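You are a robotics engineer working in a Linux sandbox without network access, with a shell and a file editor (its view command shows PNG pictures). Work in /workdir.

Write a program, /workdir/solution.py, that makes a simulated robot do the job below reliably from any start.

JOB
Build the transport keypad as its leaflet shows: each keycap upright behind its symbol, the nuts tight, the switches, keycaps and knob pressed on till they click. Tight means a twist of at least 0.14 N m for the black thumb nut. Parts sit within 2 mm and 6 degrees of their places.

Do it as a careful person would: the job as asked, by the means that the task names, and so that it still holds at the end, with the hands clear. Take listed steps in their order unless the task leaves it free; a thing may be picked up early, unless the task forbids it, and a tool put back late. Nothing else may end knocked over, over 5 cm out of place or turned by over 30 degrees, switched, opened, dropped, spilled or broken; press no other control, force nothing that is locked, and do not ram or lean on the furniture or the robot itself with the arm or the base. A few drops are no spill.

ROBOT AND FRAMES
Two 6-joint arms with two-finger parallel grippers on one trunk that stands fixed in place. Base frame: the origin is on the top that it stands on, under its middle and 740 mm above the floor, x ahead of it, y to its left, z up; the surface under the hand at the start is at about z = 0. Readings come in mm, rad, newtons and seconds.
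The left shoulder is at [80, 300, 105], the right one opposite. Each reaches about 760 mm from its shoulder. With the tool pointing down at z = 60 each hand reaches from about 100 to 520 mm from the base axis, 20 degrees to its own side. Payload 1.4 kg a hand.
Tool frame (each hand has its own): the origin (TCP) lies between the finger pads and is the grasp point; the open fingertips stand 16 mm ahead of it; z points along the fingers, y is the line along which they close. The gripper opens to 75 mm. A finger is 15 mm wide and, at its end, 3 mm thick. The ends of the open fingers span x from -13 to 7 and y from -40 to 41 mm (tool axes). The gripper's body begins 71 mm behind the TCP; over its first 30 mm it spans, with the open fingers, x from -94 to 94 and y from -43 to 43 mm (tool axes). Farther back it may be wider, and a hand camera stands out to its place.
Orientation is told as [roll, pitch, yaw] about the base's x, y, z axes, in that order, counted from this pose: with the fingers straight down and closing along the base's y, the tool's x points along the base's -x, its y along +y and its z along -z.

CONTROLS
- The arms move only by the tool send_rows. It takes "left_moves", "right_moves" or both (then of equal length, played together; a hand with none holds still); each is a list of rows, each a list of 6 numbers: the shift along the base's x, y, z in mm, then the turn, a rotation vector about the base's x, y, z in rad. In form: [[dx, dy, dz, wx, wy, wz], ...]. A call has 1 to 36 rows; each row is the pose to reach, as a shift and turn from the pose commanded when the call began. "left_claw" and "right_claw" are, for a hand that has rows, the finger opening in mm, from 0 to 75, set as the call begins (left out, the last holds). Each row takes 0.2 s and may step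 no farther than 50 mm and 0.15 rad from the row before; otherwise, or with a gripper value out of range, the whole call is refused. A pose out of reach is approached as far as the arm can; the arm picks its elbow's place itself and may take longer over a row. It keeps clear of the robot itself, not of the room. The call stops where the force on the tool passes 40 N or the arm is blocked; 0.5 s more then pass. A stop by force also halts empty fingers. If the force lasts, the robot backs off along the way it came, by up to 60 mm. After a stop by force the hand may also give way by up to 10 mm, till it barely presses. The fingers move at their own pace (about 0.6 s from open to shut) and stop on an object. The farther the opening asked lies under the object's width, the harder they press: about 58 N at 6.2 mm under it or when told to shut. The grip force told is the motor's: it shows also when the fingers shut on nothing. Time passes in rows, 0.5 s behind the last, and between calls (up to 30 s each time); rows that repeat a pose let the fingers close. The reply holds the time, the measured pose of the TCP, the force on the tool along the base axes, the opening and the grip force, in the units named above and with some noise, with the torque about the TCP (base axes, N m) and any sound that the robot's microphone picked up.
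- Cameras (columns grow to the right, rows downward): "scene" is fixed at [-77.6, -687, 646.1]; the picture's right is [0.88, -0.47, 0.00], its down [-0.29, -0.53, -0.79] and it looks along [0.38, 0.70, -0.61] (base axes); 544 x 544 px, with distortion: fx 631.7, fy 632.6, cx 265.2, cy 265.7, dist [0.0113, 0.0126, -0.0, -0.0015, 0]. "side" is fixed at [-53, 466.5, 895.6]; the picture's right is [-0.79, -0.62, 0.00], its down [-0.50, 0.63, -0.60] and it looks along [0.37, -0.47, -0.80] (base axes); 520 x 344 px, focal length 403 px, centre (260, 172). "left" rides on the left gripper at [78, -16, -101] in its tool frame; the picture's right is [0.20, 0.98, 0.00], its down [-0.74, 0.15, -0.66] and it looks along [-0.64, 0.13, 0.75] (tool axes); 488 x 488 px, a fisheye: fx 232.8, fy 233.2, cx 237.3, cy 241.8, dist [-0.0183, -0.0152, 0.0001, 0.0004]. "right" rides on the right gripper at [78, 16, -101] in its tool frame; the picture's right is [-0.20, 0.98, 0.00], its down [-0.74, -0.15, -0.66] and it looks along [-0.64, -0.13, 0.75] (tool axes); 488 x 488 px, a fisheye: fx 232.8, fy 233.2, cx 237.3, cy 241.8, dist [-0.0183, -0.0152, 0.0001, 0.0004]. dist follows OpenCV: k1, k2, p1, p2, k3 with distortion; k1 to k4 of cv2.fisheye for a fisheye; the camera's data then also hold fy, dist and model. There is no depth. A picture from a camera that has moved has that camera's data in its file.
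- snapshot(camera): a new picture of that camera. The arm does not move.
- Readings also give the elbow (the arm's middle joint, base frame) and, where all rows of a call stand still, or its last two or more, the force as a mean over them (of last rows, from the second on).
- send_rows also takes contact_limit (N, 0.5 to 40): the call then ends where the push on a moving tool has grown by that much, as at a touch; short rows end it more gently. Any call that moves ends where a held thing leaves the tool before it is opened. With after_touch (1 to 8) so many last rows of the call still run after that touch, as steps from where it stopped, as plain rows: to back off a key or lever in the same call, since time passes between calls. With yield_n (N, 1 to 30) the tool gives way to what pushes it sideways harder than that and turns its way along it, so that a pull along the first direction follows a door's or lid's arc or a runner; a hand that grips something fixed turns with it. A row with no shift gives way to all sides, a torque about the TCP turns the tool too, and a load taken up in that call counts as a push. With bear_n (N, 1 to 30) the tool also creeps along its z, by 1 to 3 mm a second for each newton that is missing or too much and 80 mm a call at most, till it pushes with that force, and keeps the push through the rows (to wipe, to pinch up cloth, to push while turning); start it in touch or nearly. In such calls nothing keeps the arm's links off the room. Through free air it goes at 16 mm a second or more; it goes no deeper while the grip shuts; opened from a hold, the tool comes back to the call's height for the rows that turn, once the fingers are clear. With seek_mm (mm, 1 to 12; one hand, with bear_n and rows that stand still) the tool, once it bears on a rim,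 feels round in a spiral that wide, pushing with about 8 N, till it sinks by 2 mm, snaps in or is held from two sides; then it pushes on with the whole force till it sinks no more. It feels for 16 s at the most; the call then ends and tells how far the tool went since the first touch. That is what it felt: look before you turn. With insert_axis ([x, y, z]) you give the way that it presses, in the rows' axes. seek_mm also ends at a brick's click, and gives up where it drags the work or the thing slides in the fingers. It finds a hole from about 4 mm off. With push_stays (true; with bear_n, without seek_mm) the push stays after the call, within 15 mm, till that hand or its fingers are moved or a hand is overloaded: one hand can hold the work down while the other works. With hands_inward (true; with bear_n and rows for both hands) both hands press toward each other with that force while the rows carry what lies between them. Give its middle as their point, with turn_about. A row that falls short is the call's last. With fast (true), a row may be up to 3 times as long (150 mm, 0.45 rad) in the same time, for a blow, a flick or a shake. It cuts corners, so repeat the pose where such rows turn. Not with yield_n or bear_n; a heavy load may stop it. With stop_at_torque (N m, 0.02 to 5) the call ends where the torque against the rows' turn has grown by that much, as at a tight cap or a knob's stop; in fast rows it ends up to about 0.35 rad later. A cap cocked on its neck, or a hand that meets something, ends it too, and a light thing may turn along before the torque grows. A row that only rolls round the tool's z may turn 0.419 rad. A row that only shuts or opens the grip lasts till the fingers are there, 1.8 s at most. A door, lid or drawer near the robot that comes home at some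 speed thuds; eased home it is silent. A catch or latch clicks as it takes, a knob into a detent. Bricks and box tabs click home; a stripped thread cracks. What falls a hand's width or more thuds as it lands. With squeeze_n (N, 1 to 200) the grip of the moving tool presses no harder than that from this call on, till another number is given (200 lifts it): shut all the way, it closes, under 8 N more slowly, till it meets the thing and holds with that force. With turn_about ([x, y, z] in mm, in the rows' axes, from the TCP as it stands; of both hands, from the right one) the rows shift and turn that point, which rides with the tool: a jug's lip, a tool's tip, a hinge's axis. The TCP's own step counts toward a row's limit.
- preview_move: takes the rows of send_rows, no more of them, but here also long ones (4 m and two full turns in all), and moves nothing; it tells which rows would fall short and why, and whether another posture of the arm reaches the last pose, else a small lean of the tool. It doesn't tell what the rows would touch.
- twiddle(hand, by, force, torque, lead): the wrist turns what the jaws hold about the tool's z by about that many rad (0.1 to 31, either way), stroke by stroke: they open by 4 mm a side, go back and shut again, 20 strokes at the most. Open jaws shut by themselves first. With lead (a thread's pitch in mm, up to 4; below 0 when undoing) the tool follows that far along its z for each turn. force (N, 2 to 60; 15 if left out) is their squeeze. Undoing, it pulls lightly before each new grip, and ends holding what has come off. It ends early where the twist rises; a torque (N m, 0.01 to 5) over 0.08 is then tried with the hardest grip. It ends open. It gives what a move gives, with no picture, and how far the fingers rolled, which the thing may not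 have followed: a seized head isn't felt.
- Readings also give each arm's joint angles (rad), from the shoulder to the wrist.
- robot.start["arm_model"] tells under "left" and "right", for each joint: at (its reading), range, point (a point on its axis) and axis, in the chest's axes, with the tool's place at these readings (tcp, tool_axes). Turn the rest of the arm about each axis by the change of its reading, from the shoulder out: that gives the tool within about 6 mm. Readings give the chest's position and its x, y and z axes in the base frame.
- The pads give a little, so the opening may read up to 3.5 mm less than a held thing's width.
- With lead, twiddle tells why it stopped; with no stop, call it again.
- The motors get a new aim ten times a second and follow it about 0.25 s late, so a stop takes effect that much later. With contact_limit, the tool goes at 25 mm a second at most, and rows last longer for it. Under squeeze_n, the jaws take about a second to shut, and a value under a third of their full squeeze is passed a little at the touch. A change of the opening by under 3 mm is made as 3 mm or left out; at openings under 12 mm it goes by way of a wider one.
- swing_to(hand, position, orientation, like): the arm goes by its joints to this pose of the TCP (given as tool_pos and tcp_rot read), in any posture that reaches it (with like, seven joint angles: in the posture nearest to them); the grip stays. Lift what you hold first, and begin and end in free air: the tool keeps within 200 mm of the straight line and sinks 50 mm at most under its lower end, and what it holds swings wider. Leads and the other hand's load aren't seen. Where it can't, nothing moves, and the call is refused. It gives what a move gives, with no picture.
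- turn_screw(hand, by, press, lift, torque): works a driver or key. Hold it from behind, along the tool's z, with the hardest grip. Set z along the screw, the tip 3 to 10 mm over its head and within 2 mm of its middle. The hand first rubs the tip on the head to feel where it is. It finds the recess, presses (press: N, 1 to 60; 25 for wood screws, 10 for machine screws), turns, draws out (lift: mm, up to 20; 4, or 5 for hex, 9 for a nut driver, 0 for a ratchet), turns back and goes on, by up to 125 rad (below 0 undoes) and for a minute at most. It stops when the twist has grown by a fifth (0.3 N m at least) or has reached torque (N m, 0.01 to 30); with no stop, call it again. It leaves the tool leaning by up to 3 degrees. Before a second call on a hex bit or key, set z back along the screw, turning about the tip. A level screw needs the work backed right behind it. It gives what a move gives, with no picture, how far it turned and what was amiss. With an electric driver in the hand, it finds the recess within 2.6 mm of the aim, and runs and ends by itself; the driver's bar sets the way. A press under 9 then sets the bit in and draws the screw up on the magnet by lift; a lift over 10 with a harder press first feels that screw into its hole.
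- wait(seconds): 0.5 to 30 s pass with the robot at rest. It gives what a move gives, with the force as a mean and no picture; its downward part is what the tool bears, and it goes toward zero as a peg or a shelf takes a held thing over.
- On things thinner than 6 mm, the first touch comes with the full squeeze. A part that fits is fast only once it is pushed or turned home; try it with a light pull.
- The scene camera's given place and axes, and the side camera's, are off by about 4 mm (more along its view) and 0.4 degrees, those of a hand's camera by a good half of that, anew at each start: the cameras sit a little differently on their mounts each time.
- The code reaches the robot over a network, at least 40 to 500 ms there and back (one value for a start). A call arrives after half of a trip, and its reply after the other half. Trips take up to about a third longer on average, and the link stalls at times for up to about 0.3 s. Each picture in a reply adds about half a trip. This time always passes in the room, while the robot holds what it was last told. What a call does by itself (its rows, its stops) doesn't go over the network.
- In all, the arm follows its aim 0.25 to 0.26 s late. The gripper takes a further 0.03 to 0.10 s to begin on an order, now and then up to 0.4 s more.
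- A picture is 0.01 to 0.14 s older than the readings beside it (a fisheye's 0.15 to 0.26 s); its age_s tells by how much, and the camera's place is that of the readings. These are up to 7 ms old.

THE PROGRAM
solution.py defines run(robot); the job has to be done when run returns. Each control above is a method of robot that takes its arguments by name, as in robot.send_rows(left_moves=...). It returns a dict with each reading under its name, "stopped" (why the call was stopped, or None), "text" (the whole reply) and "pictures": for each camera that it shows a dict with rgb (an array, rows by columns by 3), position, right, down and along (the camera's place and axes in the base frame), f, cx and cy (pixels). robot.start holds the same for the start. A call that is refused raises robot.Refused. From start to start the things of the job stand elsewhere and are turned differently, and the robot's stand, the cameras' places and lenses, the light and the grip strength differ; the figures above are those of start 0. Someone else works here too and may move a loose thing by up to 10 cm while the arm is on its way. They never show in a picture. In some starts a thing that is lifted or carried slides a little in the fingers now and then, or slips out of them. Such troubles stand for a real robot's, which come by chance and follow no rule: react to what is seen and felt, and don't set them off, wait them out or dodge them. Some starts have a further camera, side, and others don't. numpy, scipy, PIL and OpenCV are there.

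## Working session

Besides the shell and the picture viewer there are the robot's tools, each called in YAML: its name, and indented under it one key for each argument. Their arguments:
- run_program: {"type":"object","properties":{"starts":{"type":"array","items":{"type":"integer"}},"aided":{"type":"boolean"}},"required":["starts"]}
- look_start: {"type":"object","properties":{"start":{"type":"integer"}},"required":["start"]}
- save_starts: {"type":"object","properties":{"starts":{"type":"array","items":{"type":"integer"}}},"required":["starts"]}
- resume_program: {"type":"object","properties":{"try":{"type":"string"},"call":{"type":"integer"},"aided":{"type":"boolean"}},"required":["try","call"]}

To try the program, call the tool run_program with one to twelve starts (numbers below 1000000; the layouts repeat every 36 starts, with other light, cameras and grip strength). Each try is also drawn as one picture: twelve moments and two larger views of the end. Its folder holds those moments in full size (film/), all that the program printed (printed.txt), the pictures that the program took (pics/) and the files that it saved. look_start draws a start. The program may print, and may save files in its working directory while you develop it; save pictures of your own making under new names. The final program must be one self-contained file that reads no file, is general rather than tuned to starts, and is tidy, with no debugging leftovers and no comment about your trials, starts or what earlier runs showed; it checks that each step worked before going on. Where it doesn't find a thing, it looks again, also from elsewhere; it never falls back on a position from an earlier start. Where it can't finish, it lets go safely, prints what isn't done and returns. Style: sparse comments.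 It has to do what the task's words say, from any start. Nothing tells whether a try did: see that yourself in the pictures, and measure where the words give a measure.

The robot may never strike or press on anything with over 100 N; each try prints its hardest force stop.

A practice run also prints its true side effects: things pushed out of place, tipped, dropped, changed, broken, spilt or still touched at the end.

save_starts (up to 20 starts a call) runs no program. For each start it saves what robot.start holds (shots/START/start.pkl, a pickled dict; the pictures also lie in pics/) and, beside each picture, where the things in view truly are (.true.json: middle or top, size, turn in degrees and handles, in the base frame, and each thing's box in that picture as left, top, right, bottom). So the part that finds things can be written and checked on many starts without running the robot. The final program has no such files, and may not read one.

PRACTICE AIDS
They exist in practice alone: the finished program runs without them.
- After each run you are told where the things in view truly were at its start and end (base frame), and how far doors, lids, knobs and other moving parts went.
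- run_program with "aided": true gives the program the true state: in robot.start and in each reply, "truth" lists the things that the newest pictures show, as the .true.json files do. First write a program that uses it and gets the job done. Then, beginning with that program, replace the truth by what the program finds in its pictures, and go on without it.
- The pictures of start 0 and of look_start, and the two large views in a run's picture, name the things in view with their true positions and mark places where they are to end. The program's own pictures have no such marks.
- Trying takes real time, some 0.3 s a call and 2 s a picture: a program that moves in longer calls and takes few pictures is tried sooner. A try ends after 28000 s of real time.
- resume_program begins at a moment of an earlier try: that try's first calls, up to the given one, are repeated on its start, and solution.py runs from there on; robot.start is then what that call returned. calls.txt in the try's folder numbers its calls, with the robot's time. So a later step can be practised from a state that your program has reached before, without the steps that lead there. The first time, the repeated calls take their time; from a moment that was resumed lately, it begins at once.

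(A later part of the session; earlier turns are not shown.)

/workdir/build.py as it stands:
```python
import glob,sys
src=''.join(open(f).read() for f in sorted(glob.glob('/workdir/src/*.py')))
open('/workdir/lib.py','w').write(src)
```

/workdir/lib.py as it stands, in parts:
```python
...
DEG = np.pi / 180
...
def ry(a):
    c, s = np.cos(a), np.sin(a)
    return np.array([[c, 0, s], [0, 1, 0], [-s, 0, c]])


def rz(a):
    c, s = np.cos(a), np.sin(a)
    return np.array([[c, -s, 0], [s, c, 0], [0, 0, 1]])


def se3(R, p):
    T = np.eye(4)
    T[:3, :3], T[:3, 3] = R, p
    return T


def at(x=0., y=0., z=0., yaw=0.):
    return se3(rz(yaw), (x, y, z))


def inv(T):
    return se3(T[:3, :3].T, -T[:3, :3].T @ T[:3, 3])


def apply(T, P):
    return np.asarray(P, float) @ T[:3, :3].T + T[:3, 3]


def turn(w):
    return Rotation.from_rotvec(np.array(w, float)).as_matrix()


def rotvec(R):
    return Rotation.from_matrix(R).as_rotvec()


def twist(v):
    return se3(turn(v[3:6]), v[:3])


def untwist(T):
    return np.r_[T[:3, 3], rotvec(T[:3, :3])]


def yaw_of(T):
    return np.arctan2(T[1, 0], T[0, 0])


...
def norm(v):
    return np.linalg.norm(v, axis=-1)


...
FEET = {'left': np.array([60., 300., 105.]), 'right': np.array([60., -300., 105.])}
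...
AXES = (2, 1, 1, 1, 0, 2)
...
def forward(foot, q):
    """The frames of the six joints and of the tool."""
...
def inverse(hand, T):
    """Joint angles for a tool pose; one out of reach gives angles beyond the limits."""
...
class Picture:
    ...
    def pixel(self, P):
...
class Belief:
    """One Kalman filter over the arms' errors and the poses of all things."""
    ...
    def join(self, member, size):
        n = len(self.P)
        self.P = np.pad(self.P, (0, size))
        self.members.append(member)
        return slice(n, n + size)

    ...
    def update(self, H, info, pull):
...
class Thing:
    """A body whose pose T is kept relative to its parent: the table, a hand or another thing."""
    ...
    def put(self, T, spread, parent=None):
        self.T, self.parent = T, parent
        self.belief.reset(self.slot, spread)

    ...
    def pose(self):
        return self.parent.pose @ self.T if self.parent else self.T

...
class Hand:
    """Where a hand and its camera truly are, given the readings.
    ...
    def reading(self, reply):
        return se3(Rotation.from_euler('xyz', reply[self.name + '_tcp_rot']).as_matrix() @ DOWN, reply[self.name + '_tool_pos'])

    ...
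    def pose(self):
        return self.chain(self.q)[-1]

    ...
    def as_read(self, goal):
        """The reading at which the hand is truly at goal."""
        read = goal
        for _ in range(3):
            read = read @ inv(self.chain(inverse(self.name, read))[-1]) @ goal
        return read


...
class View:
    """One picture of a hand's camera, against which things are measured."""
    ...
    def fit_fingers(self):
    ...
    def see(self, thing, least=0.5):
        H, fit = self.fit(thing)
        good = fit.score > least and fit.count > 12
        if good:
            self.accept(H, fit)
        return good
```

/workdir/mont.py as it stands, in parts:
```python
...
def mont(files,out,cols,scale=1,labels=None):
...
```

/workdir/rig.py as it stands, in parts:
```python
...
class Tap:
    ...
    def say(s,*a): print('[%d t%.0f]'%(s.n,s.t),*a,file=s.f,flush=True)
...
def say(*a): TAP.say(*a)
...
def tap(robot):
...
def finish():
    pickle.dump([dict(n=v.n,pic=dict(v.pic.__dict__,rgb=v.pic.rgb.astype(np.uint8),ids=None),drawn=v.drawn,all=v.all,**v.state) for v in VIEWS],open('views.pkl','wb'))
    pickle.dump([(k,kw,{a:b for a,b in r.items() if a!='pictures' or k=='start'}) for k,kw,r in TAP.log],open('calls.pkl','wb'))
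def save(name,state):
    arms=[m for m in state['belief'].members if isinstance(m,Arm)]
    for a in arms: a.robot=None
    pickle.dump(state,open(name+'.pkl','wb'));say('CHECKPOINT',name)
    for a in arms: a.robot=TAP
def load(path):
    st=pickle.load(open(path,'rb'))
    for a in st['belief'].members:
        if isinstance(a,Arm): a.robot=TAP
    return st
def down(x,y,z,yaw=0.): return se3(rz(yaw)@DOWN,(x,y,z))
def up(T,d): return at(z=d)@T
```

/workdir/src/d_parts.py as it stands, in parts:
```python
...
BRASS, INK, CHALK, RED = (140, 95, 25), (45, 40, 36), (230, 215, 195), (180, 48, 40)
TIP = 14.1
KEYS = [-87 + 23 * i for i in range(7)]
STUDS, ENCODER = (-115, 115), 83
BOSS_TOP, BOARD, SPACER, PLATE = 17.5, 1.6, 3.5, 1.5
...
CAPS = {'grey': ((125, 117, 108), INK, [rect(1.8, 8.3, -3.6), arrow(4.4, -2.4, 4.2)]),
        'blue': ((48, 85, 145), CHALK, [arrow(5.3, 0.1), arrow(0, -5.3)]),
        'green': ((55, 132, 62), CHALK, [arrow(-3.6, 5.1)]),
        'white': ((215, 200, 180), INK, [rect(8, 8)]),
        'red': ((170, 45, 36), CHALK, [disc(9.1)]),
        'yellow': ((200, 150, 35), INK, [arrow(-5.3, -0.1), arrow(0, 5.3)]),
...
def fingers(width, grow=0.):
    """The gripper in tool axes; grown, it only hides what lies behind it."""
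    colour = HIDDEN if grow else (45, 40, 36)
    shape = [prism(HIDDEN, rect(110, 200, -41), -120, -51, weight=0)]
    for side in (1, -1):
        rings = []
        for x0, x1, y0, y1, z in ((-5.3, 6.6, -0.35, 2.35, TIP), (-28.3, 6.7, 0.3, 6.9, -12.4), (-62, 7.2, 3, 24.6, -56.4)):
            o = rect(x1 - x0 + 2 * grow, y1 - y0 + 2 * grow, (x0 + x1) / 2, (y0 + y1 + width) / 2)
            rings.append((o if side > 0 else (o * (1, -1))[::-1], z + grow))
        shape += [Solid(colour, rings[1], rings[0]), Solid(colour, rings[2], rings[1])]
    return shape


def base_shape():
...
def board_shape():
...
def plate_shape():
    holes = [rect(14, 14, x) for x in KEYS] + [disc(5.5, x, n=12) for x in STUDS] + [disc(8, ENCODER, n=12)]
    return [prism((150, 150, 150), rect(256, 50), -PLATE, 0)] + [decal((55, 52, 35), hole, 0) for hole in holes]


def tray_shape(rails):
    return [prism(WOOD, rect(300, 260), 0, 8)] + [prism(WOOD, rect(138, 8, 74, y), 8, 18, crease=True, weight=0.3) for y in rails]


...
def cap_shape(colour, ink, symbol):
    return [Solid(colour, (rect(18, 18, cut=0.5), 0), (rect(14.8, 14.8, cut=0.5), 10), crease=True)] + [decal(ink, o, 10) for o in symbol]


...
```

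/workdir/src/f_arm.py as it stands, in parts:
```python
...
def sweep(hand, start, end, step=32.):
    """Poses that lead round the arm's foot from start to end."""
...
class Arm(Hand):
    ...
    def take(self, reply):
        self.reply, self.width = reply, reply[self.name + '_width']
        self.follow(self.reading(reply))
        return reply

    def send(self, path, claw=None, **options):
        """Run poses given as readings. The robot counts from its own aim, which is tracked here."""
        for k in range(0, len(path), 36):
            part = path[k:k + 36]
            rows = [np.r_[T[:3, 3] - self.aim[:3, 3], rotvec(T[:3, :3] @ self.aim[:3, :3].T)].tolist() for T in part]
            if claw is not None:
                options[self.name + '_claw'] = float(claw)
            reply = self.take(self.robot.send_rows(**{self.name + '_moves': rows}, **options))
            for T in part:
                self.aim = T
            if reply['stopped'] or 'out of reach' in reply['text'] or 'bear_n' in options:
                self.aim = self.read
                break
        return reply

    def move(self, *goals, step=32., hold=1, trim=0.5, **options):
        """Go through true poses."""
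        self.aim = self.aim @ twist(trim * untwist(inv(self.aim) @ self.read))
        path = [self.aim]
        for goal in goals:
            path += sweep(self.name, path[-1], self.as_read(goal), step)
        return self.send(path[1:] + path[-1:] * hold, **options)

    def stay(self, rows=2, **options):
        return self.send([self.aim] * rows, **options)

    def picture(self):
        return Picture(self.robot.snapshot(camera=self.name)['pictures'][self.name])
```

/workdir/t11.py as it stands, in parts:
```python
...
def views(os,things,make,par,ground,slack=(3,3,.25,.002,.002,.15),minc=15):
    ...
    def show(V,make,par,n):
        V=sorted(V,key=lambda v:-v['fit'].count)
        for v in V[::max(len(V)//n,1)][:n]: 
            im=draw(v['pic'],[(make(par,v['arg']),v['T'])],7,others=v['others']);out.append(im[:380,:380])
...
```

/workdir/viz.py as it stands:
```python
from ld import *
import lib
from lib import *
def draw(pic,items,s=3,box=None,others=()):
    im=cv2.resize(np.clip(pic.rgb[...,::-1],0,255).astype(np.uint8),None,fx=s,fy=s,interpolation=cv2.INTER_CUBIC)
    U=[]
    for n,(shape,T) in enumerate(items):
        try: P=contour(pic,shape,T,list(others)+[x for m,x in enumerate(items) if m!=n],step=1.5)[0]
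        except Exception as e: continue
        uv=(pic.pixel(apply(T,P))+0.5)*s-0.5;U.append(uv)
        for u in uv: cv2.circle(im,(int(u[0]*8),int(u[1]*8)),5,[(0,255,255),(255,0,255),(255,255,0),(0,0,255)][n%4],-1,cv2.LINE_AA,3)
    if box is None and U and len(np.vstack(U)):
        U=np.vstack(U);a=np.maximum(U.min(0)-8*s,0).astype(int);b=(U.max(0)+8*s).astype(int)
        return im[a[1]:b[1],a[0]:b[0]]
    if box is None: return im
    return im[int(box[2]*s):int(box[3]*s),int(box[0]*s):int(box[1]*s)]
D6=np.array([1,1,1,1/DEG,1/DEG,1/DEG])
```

View /workdir/runs/007_start0/film.png

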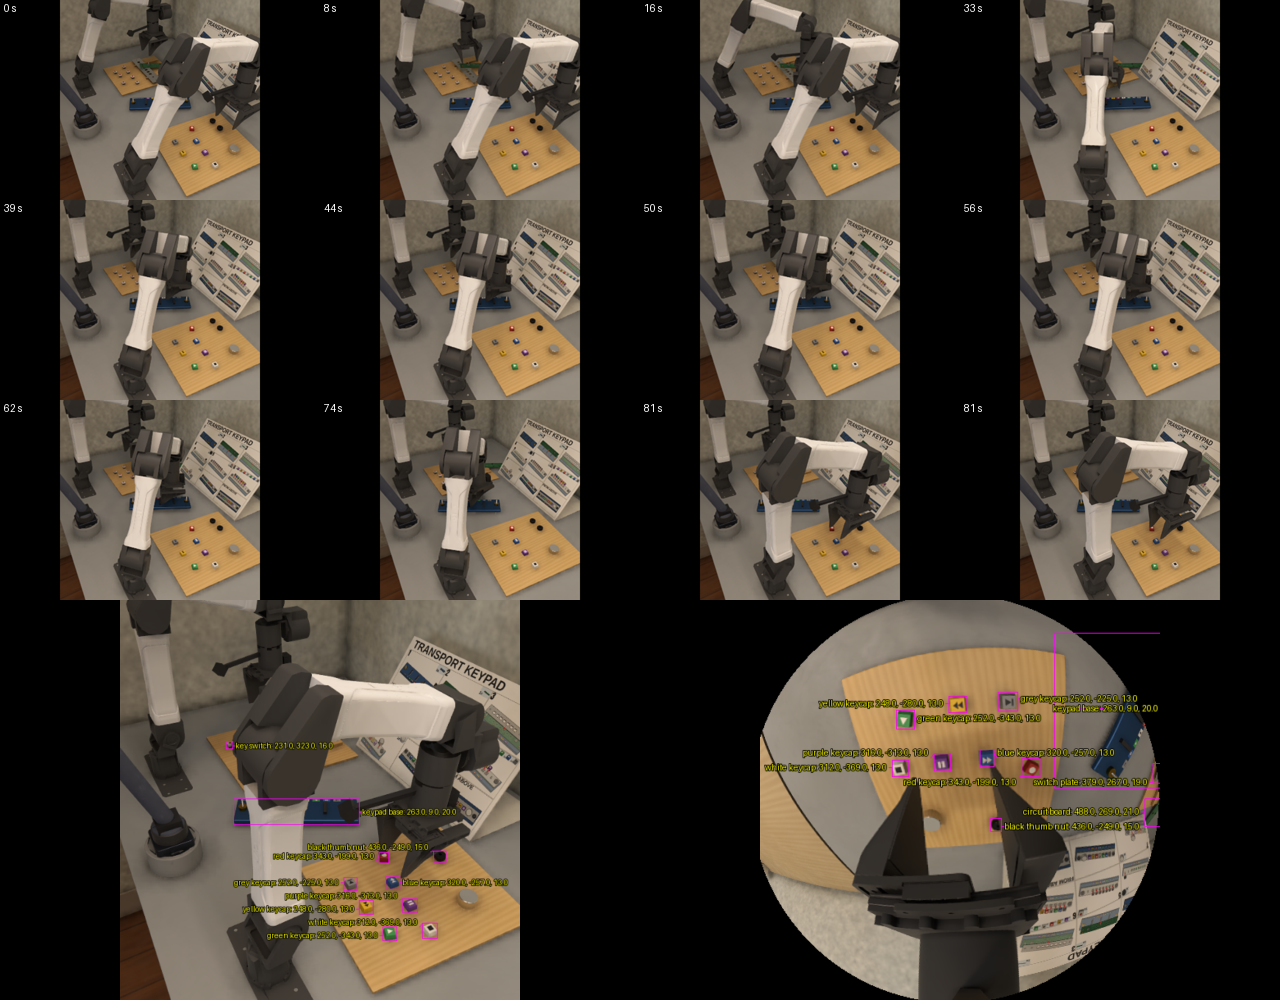

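```bash
cd /workdir && python - <<'E'
from rig import *
C=pickle.load(open('runs/007_start0/calls.pkl','rb'))
for i in (34,37,39,41):
    print(i,{k:v for k,v in C[i][1].items() if 'moves' not in k});print('\n'.join(l for l in C[i][2]['text'].split('\n') if not l.startswith(('left','chest'))));print(C[i][2]['stopped'])
# stiffness from the stepwise press
b=Belief();h=Hand(b,'right',C[0][2]);aim=h.read
for i,(k,kw,r) in enumerate(C[1:34],1):
    if 'right_moves' not in kw: continue
    row=np.array(kw['right_moves'][-1]);aim=se3(turn(row[3:])@aim[:3,:3],aim[:3,3]+row[:3])
    T=h.reading(r);q=inverse('right',T);F=forward(at(*FEET['right']),q)
    f=np.array(r['right_force']);m=np.array(r['right_ft_torque'])
    tau=np.array([(np.cross(T[:3,3]-A[:3,3],f)/1000+m)@A[:3,a] for A,a in zip(F,AXES)])
    print(i,T[:3,3]-aim[:3,3],(q-inverse('right',aim))/DEG,tau,f,m)
E
```

```text
34 {'contact_limit': 4}
time: 51.4
right_tool_pos: [342.3, -13.3, 41.3]
right_tcp_rot: [0.007, 0.028, -0.506]
right_force: [1.3, 0.6, 1.2]
right_ft_torque: [-0.05, 0.02, 0.04]
right_width: 0.0
right_grip_force: 40.5
right_joint angles: [0.681, 0.599, 0.0, 1.382, 1.164, 1.541, 1.185]
right_elbow: [191.0, -194.0, 323.1]
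right joints allow a turn about the tool's z of: [0.873, -3.316]
stopped in row 3 (right hand): the force on the tool changed by as much as was asked; the commanded pose now lies on the row's line, as far along as the tool got
stopped in row 3 (right hand): the force on the tool changed by as much as was asked; the commanded pose now lies on the row's line, as far along as the tool got
37 {'bear_n': 5}
time: 55.8
right_tool_pos: [344.4, -11.5, 31.6]
right_tcp_rot: [0.026, 0.023, -0.497]
right_force: [-2.3, -2.2, 4.8]
right_mean force: [0.94, 0.25, 3.39]
right_ft_torque: [-0.02, 0.01, -0.05]
right_width: 0.0
right_grip_force: 40.3
right_joint angles: [0.679, 0.599, 0.0, 1.421, 1.107, 1.541, 1.178]
right_elbow: [191.0, -194.0, 323.1]
right joints allow a turn about the tool's z of: [0.873, -3.316]
None
39 {'bear_n': 20}
time: 59.2
right_tool_pos: [343.1, -10.5, 30.6]
right_tcp_rot: [0.04, 0.028, -0.494]
right_force: [2.6, -0.8, 16.5]
right_mean force: [2.48, -0.42, 15.4]
right_ft_torque: [-0.2, -0.01, 0.0]
right_width: 0.0
right_grip_force: 39.8
right_joint angles: [0.679, 0.588, 0.0, 1.443, 1.084, 1.531, 1.175]
right_elbow: [190.1, -195.1, 325.0]
right joints allow a turn about the tool's z of: [0.873, -3.316]
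None
41 {}
time: 60.6
right_tool_pos: [343.1, -10.5, 30.6]
right_tcp_rot: [0.04, 0.028, -0.494]
right_force: [1.3, -0.3, 15.4]
right_mean force: [1.7, -0.4, 15.15]
right_ft_torque: [-0.16, 0.01, 0.02]
right_width: 0.0
right_grip_force: 40.3
right_joint angles: [0.679, 0.588, 0.0, 1.443, 1.084, 1.529, 1.175]
right_elbow: [190.1, -195.1, 325.0]
right joints allow a turn about the tool's z of: [0.873, -3.316]
None
14 [ 1.  -1.  -0.6] [-0.25  0.74 -0.69  0.51  0.15  0.25] [-0.43 -0.08 -0.42 -0.32 -0.16  0.04] [ 1.5 -1.3  0.4] [ 0.07  0.01 -0.02]
16 [-0.03 -0.2   1.91] [ 0.04 -0.24 -0.12  0.12 -0.13  0.05] [ 0.09 -0.06 -0.04  0.01  0.06 -0.  ] [-0.1  0.2  0.2] [0.01 0.02 0.01]
18 [0.97 0.19 2.66] [-0.06  0.04 -0.7   0.46 -0.17 -0.31] [ 0.53 -0.09 -0.4  -0.38  0.2  -0.06] [-0.2  2.2  0.2] [-0.04  0.   -0.04]
20 [-0.73 -0.03 -2.51] [ 0.1   0.5  -0.21  0.22 -0.06  0.23] [ 0.26 -0.07 -0.43 -0.4   0.13 -0.07] [0.7 1.7 0. ] [0.   0.   0.01]
22 [ 0.6   0.97 -0.61] [ 0.05  0.67 -0.9   0.64 -0.01 -0.14] [ 0.16 -0.28 -0.36 -0.18  0.08 -0.05] [0.3 0.9 0.6] [-0.02 -0.02 -0.01]
24 [0.25 0.18 1.9 ] [ 0.02  0.07 -0.56  0.61 -0.08 -0.19] [ 0.19 -0.12 -0.2  -0.1   0.12 -0.04] [0.1 0.8 0.3] [-0.01  0.03 -0.01]
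25 [0.36 0.48 1.97] [ 0.03  0.04 -0.52  0.51 -0.04 -0.23] [ 0.37 -0.36 -0.31 -0.1   0.21  0.  ] [-0.3  0.9  0.8] [ 0.04 -0.01  0.03]
26 [0.87 0.95 3.36] [ 0.05 -0.03 -0.75  0.65 -0.09 -0.27] [-0.06 -0.41 -0.2   0.09  0.02  0.01] [ 0.  -0.2  1.2] [-0.03  0.03  0.  ]
27 [ 0.53 -0.05  3.11] [-0.02 -0.25 -0.35  0.45 -0.11 -0.24] [-0.01 -0.13 -0.01  0.1  -0.02  0.03] [-0.1 -0.2  0.5] [-0.05  0.02  0.02]
28 [0.61 0.28 3.35] [ 0.   -0.23 -0.44  0.49 -0.09 -0.25] [ 0.23 -0.25 -0.14  0.03  0.14 -0.04] [-0.4  0.5  0.7] [-0.01  0.02 -0.03]
29 [0.74 0.15 5.33] [-0.03 -0.35 -0.7   0.85 -0.07 -0.22] [ 0.06 -1.01 -0.71 -0.02  0.13 -0.05] [0.2 0.5 2.7] [-0.06  0.02 -0.02]
30 [0.56 0.49 7.26] [-0.   -0.45 -0.98  1.2   0.   -0.18] [-0.28 -1.83 -1.45 -0.21  0.08 -0.05] [1.5 0.5 4.7] [-0.08  0.03  0.01]
31 [0.69 0.35 9.2 ] [-0.01 -0.54 -1.29  1.63 -0.06 -0.24] [-0.3  -1.91 -1.58 -0.3   0.09 -0.08] [1.7 0.7 4.8] [-0.06  0.01 -0.01]
33 [-1.16 -0.46 -3.31] [ 0.06  0.46  0.06  0.11 -0.03 -0.11] [-0.03  0.57  0.73  0.37 -0.1   0.09] [-1.  -1.2 -1.2] [-0.01  0.02  0.02]
```

```bash
cd /workdir && python - <<'E'
s=open('src/d_parts.py').read()
s=s.replace("TIP = 14.1\n","TIP = 16.\n").replace("2.35, TIP)","2.35, 14.1)")
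open('src/d_parts.py','w').write(s)
s=open('src/f_arm.py').read()
a=s.index("    def send(");b=s.index("    def picture(")
s=s[:a]+'''    def send(self, path, claw=None, **options):
        """Run poses given as readings. The robot counts from its own aim, which is tracked here."""
        if claw is not None:
            options[self.name + '_claw'] = float(claw)
        for k in range(0, len(path), 36):
            part = path[k:k + 36]
            rows = [np.r_[T[:3, 3] - self.aim[:3, 3], rotvec(T[:3, :3] @ self.aim[:3, :3].T)].tolist() for T in part]
            reply = self.take(self.robot.send_rows(**{self.name + '_moves': rows}, **options))
            if reply['stopped'] or 'out of reach' in reply['text']:
                self.aim = self.read
                return False
            self.aim = part[-1]
        return True

    def press(self, *goals, step=32., hold=1, **options):
        """Go through true poses; the last may lie beyond what the tool touches."""
        path = [self.aim]
        for goal in goals:
            path += sweep(self.name, path[-1], self.as_read(goal), step)
        return self.send(path[1:] + path[-1:] * hold, **options)

    def move(self, *goals, **options):
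        """Go through true poses in free air, learning how far the arm rests off its aim."""
        done = self.press(*goals, **options)
        self.aim = self.aim @ twist(0.5 * untwist(inv(self.aim) @ self.read))
        return done

    def settle(self, goal, within=(0.5, 1.), tries=4):
        """Nudge the arm till it rests at goal, within so many mm across and in height."""
        for _ in range(tries):
            miss = self.pose[:3, 3] - goal[:3, 3]
            if norm(miss[:2]) < within[0] and abs(miss[2]) < within[1]:
                break
            self.aim = self.read
            self.press(goal, hold=0)

    def stay(self, rows=2, **options):
        return self.send([self.aim] * rows, **options)

'''+s[b:]
open('src/f_arm.py','w').write(s)
E
cat > solution.py <<'E'
import sys; sys.path.insert(0,'/workdir')
from rig import *
def run(robot):
  robot=tap(robot)
  try:
    b=Belief();L,R=Arm(robot,b,'left'),Arm(robot,b,'right');th=[]
    def mk(kind,shape,T,sp): t=Thing(b,kind,shape);t.put(T,sp);th.append(t);return t
    flat=(3,3,.1,.001,.001,.03)
    base=mk('base',base_shape(),at(314,-1,0,154*DEG),flat)
    tray=mk('tray',tray_shape(()),at(335,-285,0,-4*DEG),flat)
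    rack=mk('rack',tray_shape((-65,65)),at(341,267,0,0),flat)
    plate=mk('plate',plate_shape(),at(379,267,19.5,-90*DEG),(3,3,.2,.002,.002,.03))
    board=mk('board',board_shape(),se3(rz(162*DEG)@ry(-5*DEG),(488,269,13)),(4,4,4,.05,.05,.03))
    for a in(L,R): say('fingers',View(a,th,Picture(robot.start['pictures'][a.name])).fit_fingers().score)
    def look(a,*ts):
        v=View(a,th);return [v.see(t) for t in ts]
    for T in (down(400,290,100),down(450,280,70),down(400,260,70,1.4),down(330,250,90,-.6)):
        L.move(T,hold=2);look(L,plate,board)
    for T in (down(330,60,90,-.6),down(290,-10,70,-2.)):
        L.move(T,hold=2);look(L,base)
    L.move(down(300,300,120))
    for T,ts in ((down(350,-280,120),[tray]),(down(330,-60,110,.3),[base]),(down(290,40,70,1.5),[base]),(down(330,0,60,-.45),[base])):
        R.move(T,hold=2);look(R,*ts)
    G=lambda x,y,z,yaw: base.pose@down(x,y,z,yaw)
    R.move(G(0,0,10+TIP+25,np.pi),claw=55,hold=2);look(R,base)
    R.move(G(0,0,10+TIP+3,np.pi),step=10);R.settle(G(0,0,10+TIP+1,np.pi));look(R,base)
    R.stay(5,claw=0)
    base.put(inv(R.pose)@base.pose,(1,1,1,.02,.02,.03),R);look(R,base)
    R.move(up(R.pose,25),step=10,hold=2);look(R,base)
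    goal=at(245,-10,0,180*DEG)
    R.move(up(goal,20)@inv(base.T),step=15,hold=2);look(R,base)
    R.press(up(goal,-3)@inv(base.T),step=5,hold=2);look(R,base)
    R.stay(4,claw=55);P=base.pose;base.put(at(P[0,3],P[1,3],0,yaw_of(P)),flat)
    R.move(up(R.pose,50),hold=2);look(R,base);say('base',untwist(base.pose)*D6)
    R.move(down(300,-300,120))
    save('c1',dict(belief=b,L=L,R=R,th=th))
    say('board',untwist(board.pose)*D6,'plate',untwist(plate.pose)*D6)
    g=down(10,0,-BOARD-3+TIP,np.pi)
    L.move(down(300,300,90),up(board.pose@g,30),claw=68,hold=2);look(L,board,plate)
    L.move(up(board.pose@g,3),step=10);L.settle(board.pose@g);look(L,board,plate)
    L.stay(6,claw=0,squeeze_n=30)
    board.put(inv(L.pose)@board.pose,(1,2,1,.04,.04,.03),L);look(L,board)
    L.move(up(L.pose,45),step=10,hold=2);look(L,board,plate)
    seat=at(z=BOSS_TOP+BOARD)
    L.move(down(330,200,75),base.pose@at(0,-35,34)@seat@inv(board.T),hold=2);look(L,board,base)
    L.move(base.pose@at(0,0,29)@seat@inv(board.T),hold=2);look(L,board,base)
    L.settle(base.pose@at(0,0,26)@seat@inv(board.T));look(L,board,base)
    save('c2',dict(belief=b,L=L,R=R,th=th))
    for dz in (22,17,10,3,-3):
        L.press(base.pose@at(0,0,dz)@seat@inv(board.T),step=4);say('board on base',untwist(inv(base.pose@seat)@board.pose)*D6)
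    look(L,board,base)
    L.stay(4,claw=64);board.put(seat,(.5,.5,.5,.005,.005,.005),base)
    L.move(up(L.pose,40),hold=2);look(L,base,board);say('board on base',untwist(board.T)*D6)
    save('c3',dict(belief=b,L=L,R=R,th=th))
  finally: finish()
E
cat > show.py <<'E'
# show.py RUN n1 n2 ... : overlays of the fits in the views taken at those calls
from viz import *
import sys,glob
def shape_of(kind):
    if kind in CAPS: return cap_shape(*CAPS[kind])
    return tray_shape((-65,65) if kind=='rack' else ()) if kind in('rack','tray') else getattr(lib,kind+'_shape')()
def load_views(run):
    d=glob.glob(f'/workdir/runs/{int(run.split(":")[0]):03d}_*')[0]
    V=pickle.load(open(d+'/views.pkl','rb'))
    for v in V:
        p=Picture.__new__(Picture);p.__dict__.update(v['pic']);p.rgb=p.rgb.astype(np.float32);v['pic']=p
    return V
if __name__=='__main__':
    a=sys.argv[1:];s=2;box=(0,488,0,400);cols=2;plain=False
    while a[0][0]=='-':
        o=a.pop(0)
        if o=='-z': s=4;box=(140,340,100,300);cols=3
        if o=='-s': s=1.3;cols=3
        if o=='-p': plain=True
    V={v['n']:v for v in load_views(a[0])};ims=[]
    for n in a[1:]:
        v=V[int(n)];kinds=[d[0] for d in v['drawn']]
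        ims.append(draw(v['pic'],[] if plain else [(shape_of(d[0]),d[1]) for d in v['drawn']],s,box,[(fingers(v['width'],1.2),inv(v['lens']))]+[(shape_of(k),T) for k,T in v['all'] if k not in kinds]))
    mont(ims,'/workdir/v/a.png',min(cols,len(ims)),labels=a[1:])
E
python build.py; python -c "import rig"
```

```text
(no output)
```

run_program:
  starts: [0]

```text
start 0: the program ran to its end; ended at 91 s after 71 calls; force stops 0; side effects: none; picture: runs/008_start0/film.png
truly, at the start (base frame, mm): keypad base middle [314.0, -1.0, 20.0], turned 154.0 degrees; circuit board middle [488.0, 269.0, 21.0], turned 162.0 degrees; switch plate middle [379.0, 267.0, 19.0], turned -90.0 degrees; black thumb nut middle [437.0, -205.0, 15.0], turned 101.0 degrees; black thumb nut middle [436.0, -249.0, 15.0], turned 99.0 degrees; key switch middle [291.0, 351.0, 16.0], turned -90.0 degrees; key switch middle [291.0, 295.0, 16.0], turned -90.0 degrees; key switch middle [291.0, 239.0, 16.0], turned -90.0 degrees; key switch middle [291.0, 183.0, 16.0], turned -90.0 degrees; key switch middle [231.0, 323.0, 16.0], turned -90.0 degrees; key switch middle [242.0, 282.0, 16.0], turned 165.0 degrees; key switch middle [231.0, 211.0, 16.0], turned -90.0 degrees; grey keycap middle [252.0, -225.0, 13.0], turned -94.0 degrees; blue keycap middle [320.0, -257.0, 13.0], turned -94.0 degrees; green keycap middle [252.0, -343.0, 13.0], turned -21.0 degrees; white keycap middle [312.0, -369.0, 13.0], turned -94.0 degrees
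truly, at the end (base frame, mm): keypad base middle [247.0, -10.0, 20.0], turned -180.0 degrees; circuit board middle [248.0, -10.0, 30.0], turned -180.0 degrees; switch plate middle [379.0, 267.0, 19.0], turned -90.0 degrees; black thumb nut middle [437.0, -205.0, 15.0], turned 101.0 degrees; black thumb nut middle [436.0, -249.0, 15.0], turned 99.0 degrees; key switch middle [291.0, 351.0, 16.0], turned -90.0 degrees; key switch middle [291.0, 295.0, 16.0], turned -90.0 degrees; key switch middle [291.0, 239.0, 16.0], turned -90.0 degrees; key switch middle [291.0, 183.0, 16.0], turned -90.0 degrees; key switch middle [231.0, 323.0, 16.0], turned -90.0 degrees; key switch middle [242.0, 282.0, 16.0], turned 165.0 degrees; key switch middle [231.0, 211.0, 16.0], turned -90.0 degrees; grey keycap middle [252.0, -225.0, 13.0], turned -94.0 degrees; blue keycap middle [320.0, -257.0, 13.0], turned -94.0 degrees; green keycap middle [252.0, -343.0, 13.0], turned -21.0 degrees; white keycap middle [312.0, -369.0, 13.0], turned -94.0 degrees
```

```bash
cd /workdir && cut -c1-220 runs/008*/out.txt | sed -n '/\[20 /,$p'
```

```text
[20 t37] r send 18  [328.68  -0.32  54.58] yaw-25.3 tilt0.8 F [ 0.67  1.02 -0.02] w 74.9 0.1
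[21 t37]   fit base 0.86 524 [-1.3   1.6  -1.85  0.16 -0.28 -0.42] sd [2.39 1.59 1.32] 0.06s
[22 t38] r send 3 {'right_claw': 55.0} [317.    -4.45  48.96] yaw-26.2 tilt0.5 F [2.88 1.49 0.44] w 54.9 0.1
[23 t38]   fit base 0.93 484 [ 0.43  0.48  0.04 -0.08 -0.    0.1 ] sd [0.54 0.38 0.34] 0.06s
[24 t40] r send 5  [315.36  -1.33  33.75] yaw-26.1 tilt0.8 F [-0.5 -1.8 -0.2] w 54.9 0.1
[25 t41] r send 1  [313.76  -1.91  27.54] yaw-25.9 tilt0.3 F [-2.9 -3.4 -0.1] w 54.9 0.0
[26 t42] r send 1  [313.9   -1.59  25.75] yaw-25.8 tilt0.2 F [-0.1 -1.5  1.4] w 54.9 0.1
[27 t42] r send 1  [314.21  -1.78  25.96] yaw-25.9 tilt0.2 F [-3.1 -3.2 -1.2] w 54.9 0.0
[28 t43] r send 1  [314.36  -1.25  26.25] yaw-25.9 tilt0.2 F [-0.8 -0.9 -0.4] w 54.9 0.1
[29 t43]   fit base 0.90 426 [ 0.06  0.65  0.   -0.11  0.1  -0.05] sd [0.44 0.82 0.49] 0.05s
[30 t45] r send 5 {'right_claw': 0.0} [314.79  -1.27  27.12] yaw-25.8 tilt0.6 F [-0.36 -0.23  0.21] w 35.7 57.7
[31 t45]   fit base 0.94 433 [-0.27 -0.54 -0.1  -0.07  0.09  0.02] sd [1.01 1.01 1.03] 0.06s
[32 t47] r send 6  [314.43  -3.84  39.54] yaw-25.8 tilt1.7 F [-0.57 -0.79 -5.93] w 35.7 57.9
[33 t47]   fit base 0.94 437 [-0.   -0.01 -0.03 -0.   -0.01  0.01] sd [0.12 0.13 0.14] 0.05s
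[34 t50] r send 9  [247.31 -13.38  35.95] yaw-0.4 tilt2.3 F [ 2.11  2.03 -5.95] w 35.7 57.6
[35 t50]   fit base 0.95 442 [-0.   -0.02 -0.03 -0.02 -0.02  0.01] sd [0.09 0.09 0.1 ] 0.05s
[36 t52] r send 7  [246.46 -10.28  27.69] yaw0.1 tilt1.3 F [ 2.53  1.89 -1.19] w 35.7 58.6
[37 t52]   fit base 0.95 444 [ 0.06 -0.02 -0.02  0.02 -0.29  0.01] sd [0.07 0.07 0.08] 0.05s
[38 t54] r send 4 {'right_claw': 55.0} [243.78  -8.91  30.7 ] yaw0.3 tilt0.4 F [ 0.5   0.31 -0.44] w 54.6 0.0
[39 t56] r send 5  [242.54  -7.19  87.37] yaw0.5 tilt0.4 F [ 0.15 -0.45 -0.94] w 54.6 0.0
[40 t56]   fit base 0.93 538 [-3.6   1.64  0.01  0.06 -0.08 -0.28] sd [3.36 3.31 0.95] 0.05s
[40 t56] base [247.16 -10.29   0.     0.01   0.   180.  ]
[41 t59] r send 13  [ 301.87 -296.8   126.98] yaw0.5 tilt0.6 F [1.1 0.4 1. ] w 54.6 0.0
[41 t59] CHECKPOINT c1
[41 t59] board [487.65 267.61  12.94   7.49   1.76 161.77] plate [378.95 265.17  19.42   0.11   0.01 -90.1 ]
[42 t61] l send 10 {'left_claw': 68.0} [471.4  275.08  56.18] yaw-17.0 tilt4.9 F [-3.6  0.5  0.2] w 67.9 0.0 left hand out of reach, approached as far as the arm can: row 8 (row 8: joint 4 at its end (1 is at the shoulde
[43 t61]   fit board 0.83 348 [ 0.9   0.11 -0.04 -0.13 -0.2  -0.06] sd [0.69 0.82 0.76] 0.05s
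[43 t61]   fit plate 0.92 412 [-0.15  0.29  0.22 -0.3   0.1   0.03] sd [0.27 0.17 0.33] 0.05s
[44 t63] l send 5  [477.41 271.22  31.34] yaw-18.1 tilt5.5 F [-0.8 -1.1  0.5] w 67.9 0.0
[45 t64] l send 1  [480.   270.38  25.53] yaw-18.3 tilt5.1 F [2.4 0.3 3.4] w 67.9 0.1
[46 t65] l send 1  [479.89 270.07  25.7 ] yaw-18.3 tilt5.1 F [-0.8  0.2  1. ] w 67.9 0.1
[47 t65] l send 1  [479.8  270.14  25.58] yaw-18.3 tilt5.3 F [-1.8 -0.7  0.4] w 67.9 0.1
[48 t66] l send 1  [479.73 270.26  25.84] yaw-18.2 tilt5.2 F [ 0.1 -0.4  1.6] w 67.9 0.1
[49 t66]   fit board 0.80 356 [ 0.12 -0.18  0.44 -0.06  0.04  0.1 ] sd [0.33 0.38 0.42] 0.05s
[49 t66]   fit plate 0.95 303 [-0.01  0.29 -0.29  0.15 -0.02  0.08] sd [0.22 0.15 0.25] 0.04s
[50 t69] l send 6 {'squeeze_n': 30, 'left_claw': 0.0} [479.6  270.9   25.08] yaw-18.3 tilt5.4 F [0.55 0.   1.41] w 49.3 27.0
[51 t69]   fit board 0.79 310 [ 0.21 -0.58  0.03 -0.52  0.01 -0.04] sd [1.01 2.   1.03] 0.06s
[52 t71] l send 8  [476.88 271.32  37.51] yaw-18.3 tilt6.1 F [ 1.1  0.3 -0.3] w 49.3 27.3 left hand out of reach, approached as far as the arm can: row 4 (row 4: joint 4 at its end (1 is at the shoulder); short by 11.0 m
[53 t71]   fit board 0.80 316 [-0.03  0.02 -0.02  0.13  0.03 -0.03] sd [0.13 0.13 0.16] 0.05s
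[53 t71]   fit plate 0.92 345 [ 0.01  0.18  0.39 -0.19 -0.06  0.04] sd [0.37 0.26 0.33] 0.04s
[54 t75] l send 17  [238.13  24.33  68.25] yaw-0.5 tilt0.1 F [-1.63  1.96 -0.99] w 49.3 27.0
[55 t75]   fit board 0.83 325 [-0.07  0.14 -0.08  0.11 -0.1  -0.07] sd [0.09 0.09 0.11] 0.05s
[55 t75]   fit base 0.93 205 [ 0.15 -0.79  0.17  0.03 -0.15  0.11] sd [0.82 0.91 0.63] 0.05s
[56 t77] l send 5  [239.14  -9.55  61.21] yaw0.1 tilt0.6 F [-0.75  1.6  -1.16] w 49.3 27.2
[57 t77]   fit board 0.84 329 [-0.06  0.07 -0.02  0.04 -0.06 -0.03] sd [0.07 0.08 0.09] 0.06s
[57 t77]   fit base 0.98 69 [-0.75  0.23 -0.12 -0.04  0.19  0.18] sd [0.4  0.43 0.45] 0.05s
[58 t78] l send 1  [236.95  -9.72  57.06] yaw-0.1 tilt0.1 F [ 0.7  0.4 -0.8] w 49.3 27.1
[59 t79] l send 1  [238.26 -11.48  55.76] yaw0.4 tilt0.3 F [-1.7  1.4 -0.1] w 49.3 26.9
[60 t80] l send 1  [238.04 -11.46  56.09] yaw0.3 tilt0.2 F [ 0.4 -1.2  0.3] w 49.3 26.9
[61 t80] l send 1  [237.56 -10.23  53.97] yaw-0.1 tilt0.3 F [ 0.4 -1.4  0.1] w 49.3 26.6
[62 t80]   fit board 0.84 330 [-0.05  0.07  0.01 -0.01 -0.07 -0.03] sd [0.06 0.07 0.08] 0.05s
[62 t80]   fit base 0.98 69 [ 0.53  0.28  0.1   0.05 -0.11 -0.14] sd [0.33 0.31 0.37] 0.04s
[62 t80] CHECKPOINT c2
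[63 t82] l send 4  [238.31 -10.11  50.7 ] yaw0.0 tilt0.1 F [-0.7 -0.6 -0.3] w 49.3 27.2
[63 t82] board on base [-0.29 -0.2  20.41 -0.14  0.02 -0.08]
[64 t84] l send 4  [238.   -10.12  46.35] yaw-0.0 tilt0.2 F [ 0.3 -0.3  0.2] w 49.3 27.3
[64 t84] board on base [ 0.01 -0.14 16.07  0.08  0.12 -0.15]
[65 t85] l send 4  [238.09 -10.58  41.72] yaw0.0 tilt0.4 F [-1.3  3.7 -2.3] w 49.3 26.8
[65 t85] board on base [-0.11  0.35 11.47  0.28  0.25 -0.13]
[66 t86] l send 4  [238.1  -10.24  34.34] yaw0.0 tilt0.3 F [-0.2 -0.4 -1. ] w 49.3 26.9
[66 t86] board on base [-0.12 -0.01  4.09  0.18  0.25 -0.1 ]
[67 t88] l send 4  [238.56 -10.45  30.76] yaw-0.0 tilt0.4 F [-0.3 -0.3  2.7] w 49.3 27.3
[67 t88] board on base [-0.6   0.23  0.52  0.3   0.31 -0.13]
[68 t88]   fit board 0.80 311 [-0.03 -0.03  0.03  0.02 -0.01  0.02] sd [0.06 0.06 0.07] 0.04s
[68 t88]   fit base 0.84 168 [-0.11 -0.01  0.13  0.02  0.18  0.07] sd [0.36 0.32 0.54] 0.03s
[69 t90] l send 4 {'left_claw': 64.0} [238.13 -10.4   30.05] yaw-0.1 tilt0.4 F [ 0.75 -0.39  0.81] w 64.0 0.1
[70 t91] l send 5  [238.94 -12.17  65.77] yaw-0.2 tilt0.4 F [ 0.44 -0.48 -1.06] w 64.0 0.1
[71 t91]   fit base 0.87 274 [ 0.11  0.17 -0.32  0.05 -0.18 -0.07] sd [0.42 0.42 0.57] 0.05s
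[71 t91]   fit board 0.79 339 [-0.54  0.2   0.04 -0.03  0.18 -0.23] sd [0.52 0.52 0.53] 0.05s
[71 t91] board on base [-0.48  0.17 19.14 -0.02  0.14 -0.18]
[71 t91] CHECKPOINT c3
```

```bash
cd /workdir && python show.py 8 29 55 62 71
```

```text
(no output)
```

View /workdir/v/a.png

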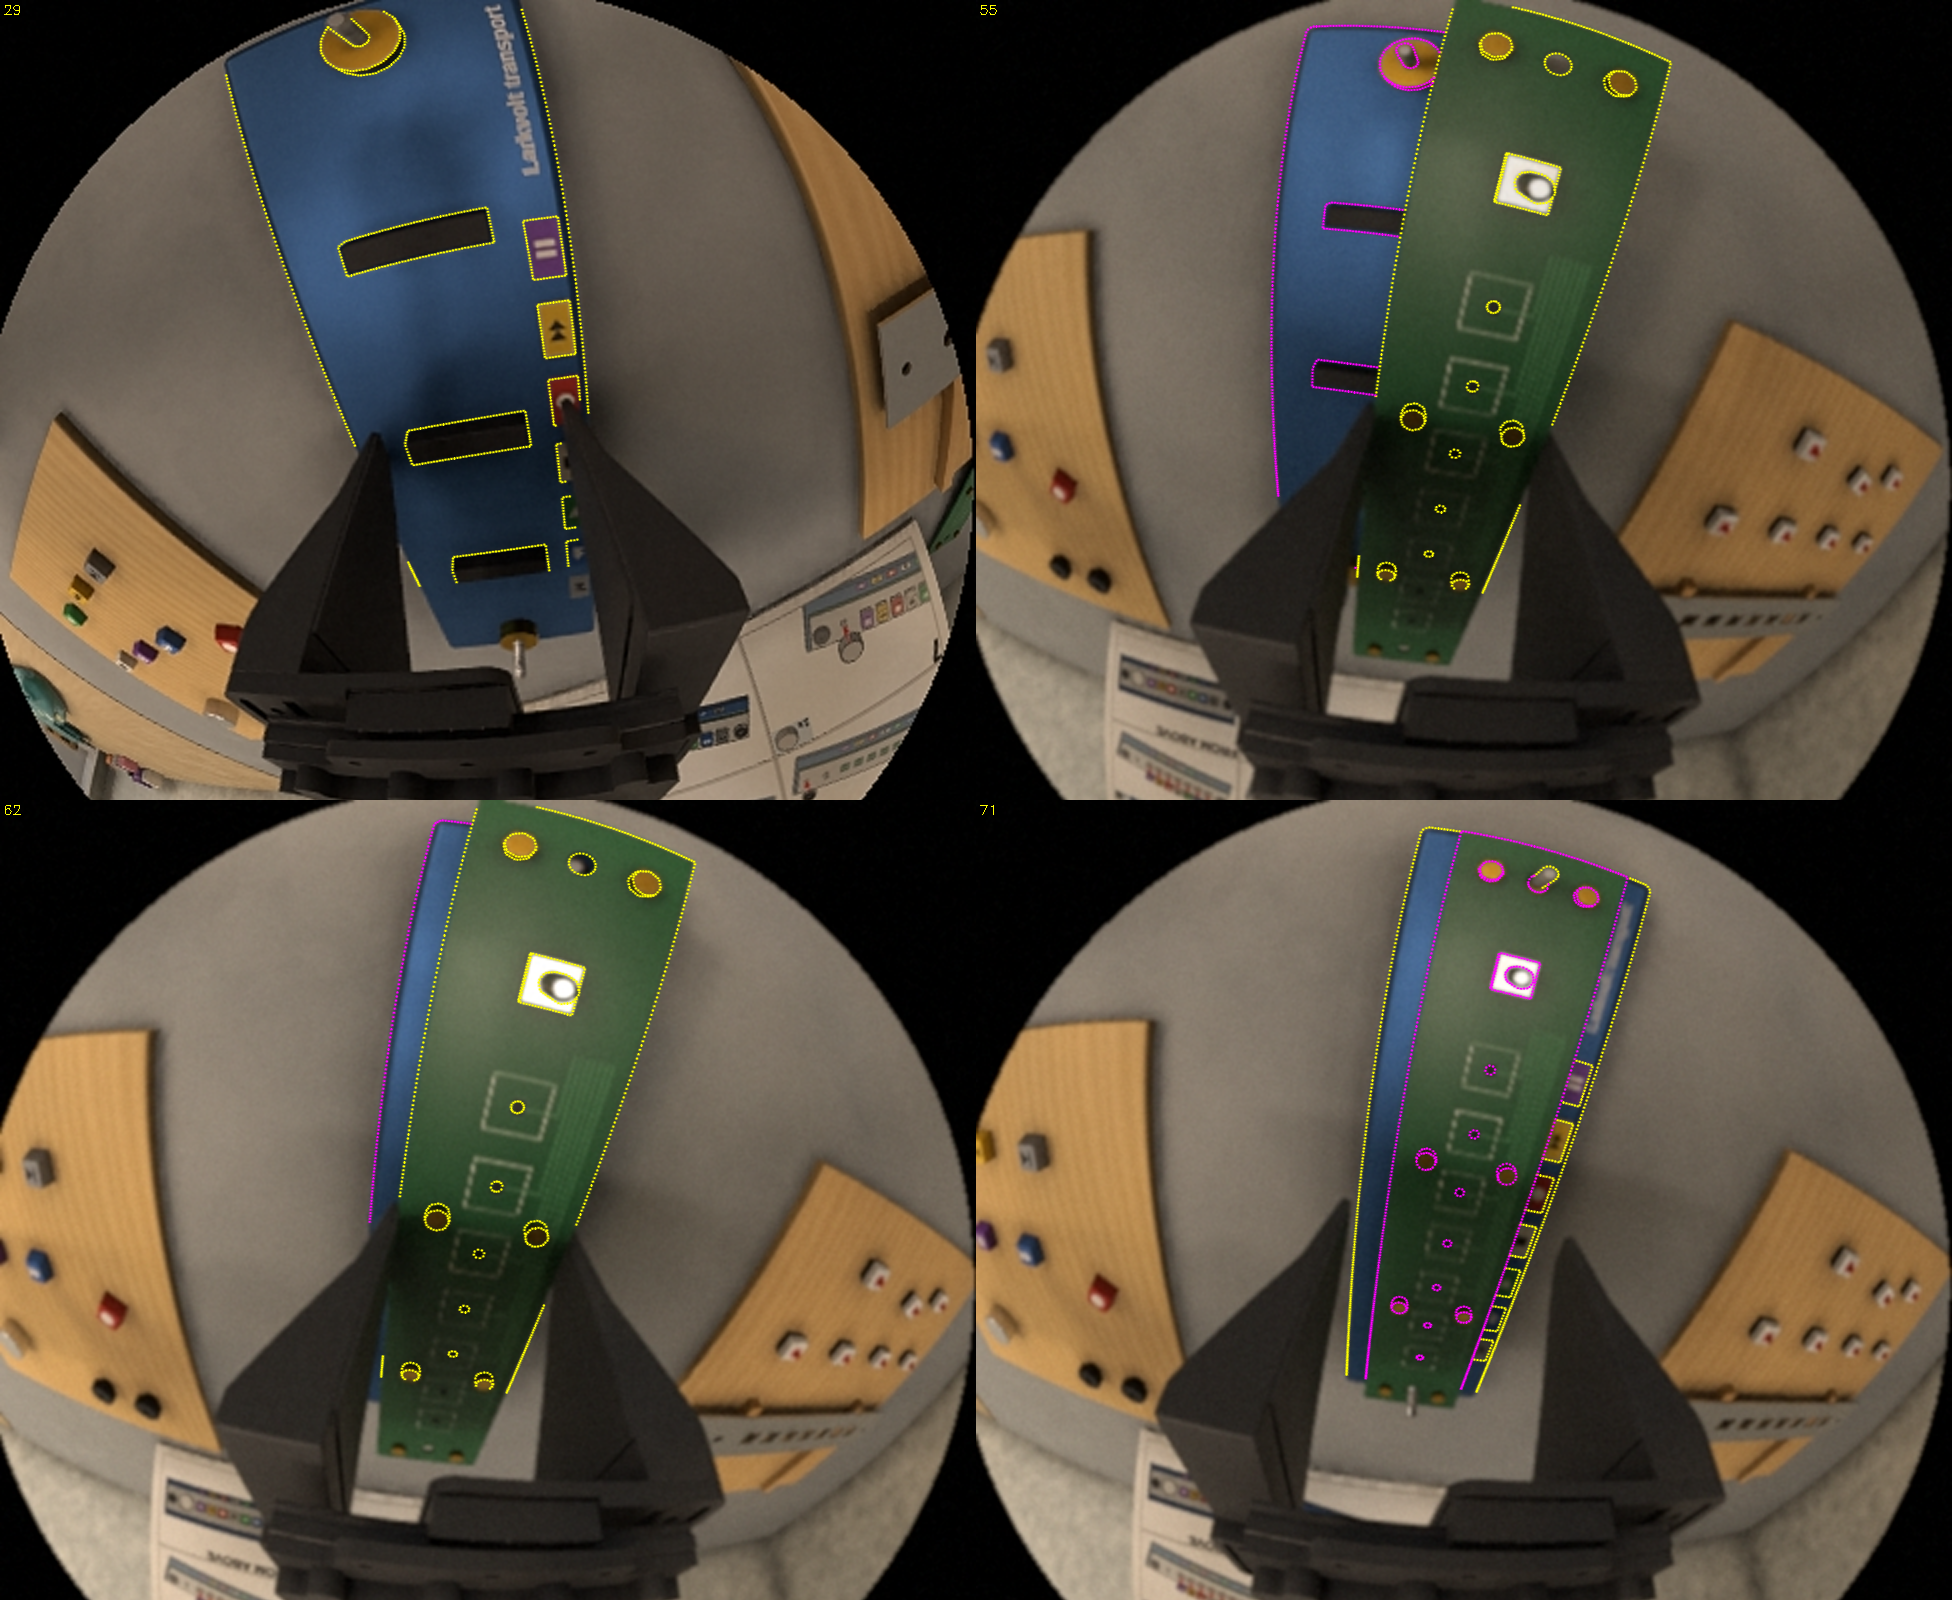

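```bash
cd /workdir && sed -i 's/rect(110, 200, -41), -120, -51/rect(110, 200, -41), -120, -66/' src/d_parts.py && python build.py && cat > t13.py <<'E'
from show import *
V={v['n']:v for v in load_views('8')};ims=[]
for n,P in ((29,(-115,0,25)),(29,(115,0,25)),(21,(-115,0,25)),(23,(-115,0,25)),(19,(-115,0,25)),(12,(115,0,25)),(12,(-115,0,25)),(71,(-115,0,25)),(17,(0,37,5)),(17,(115,0,25)),(17,(-115,0,25)),(10,(-115,0,25))):
    v=V[n];T=[d for d in v['drawn'] if d[0]=='base'][0][1];u=v['pic'].pixel(apply(T,P)).astype(int);u=np.clip(u,30,458)
    ims.append(draw(v['pic'],[(base_shape(),T)],8,(u[0]-30,u[0]+30,u[1]-30,u[1]+30)))
mont(ims,'v/a.png',4)
E
python t13.py
```

```text
(no output)
```

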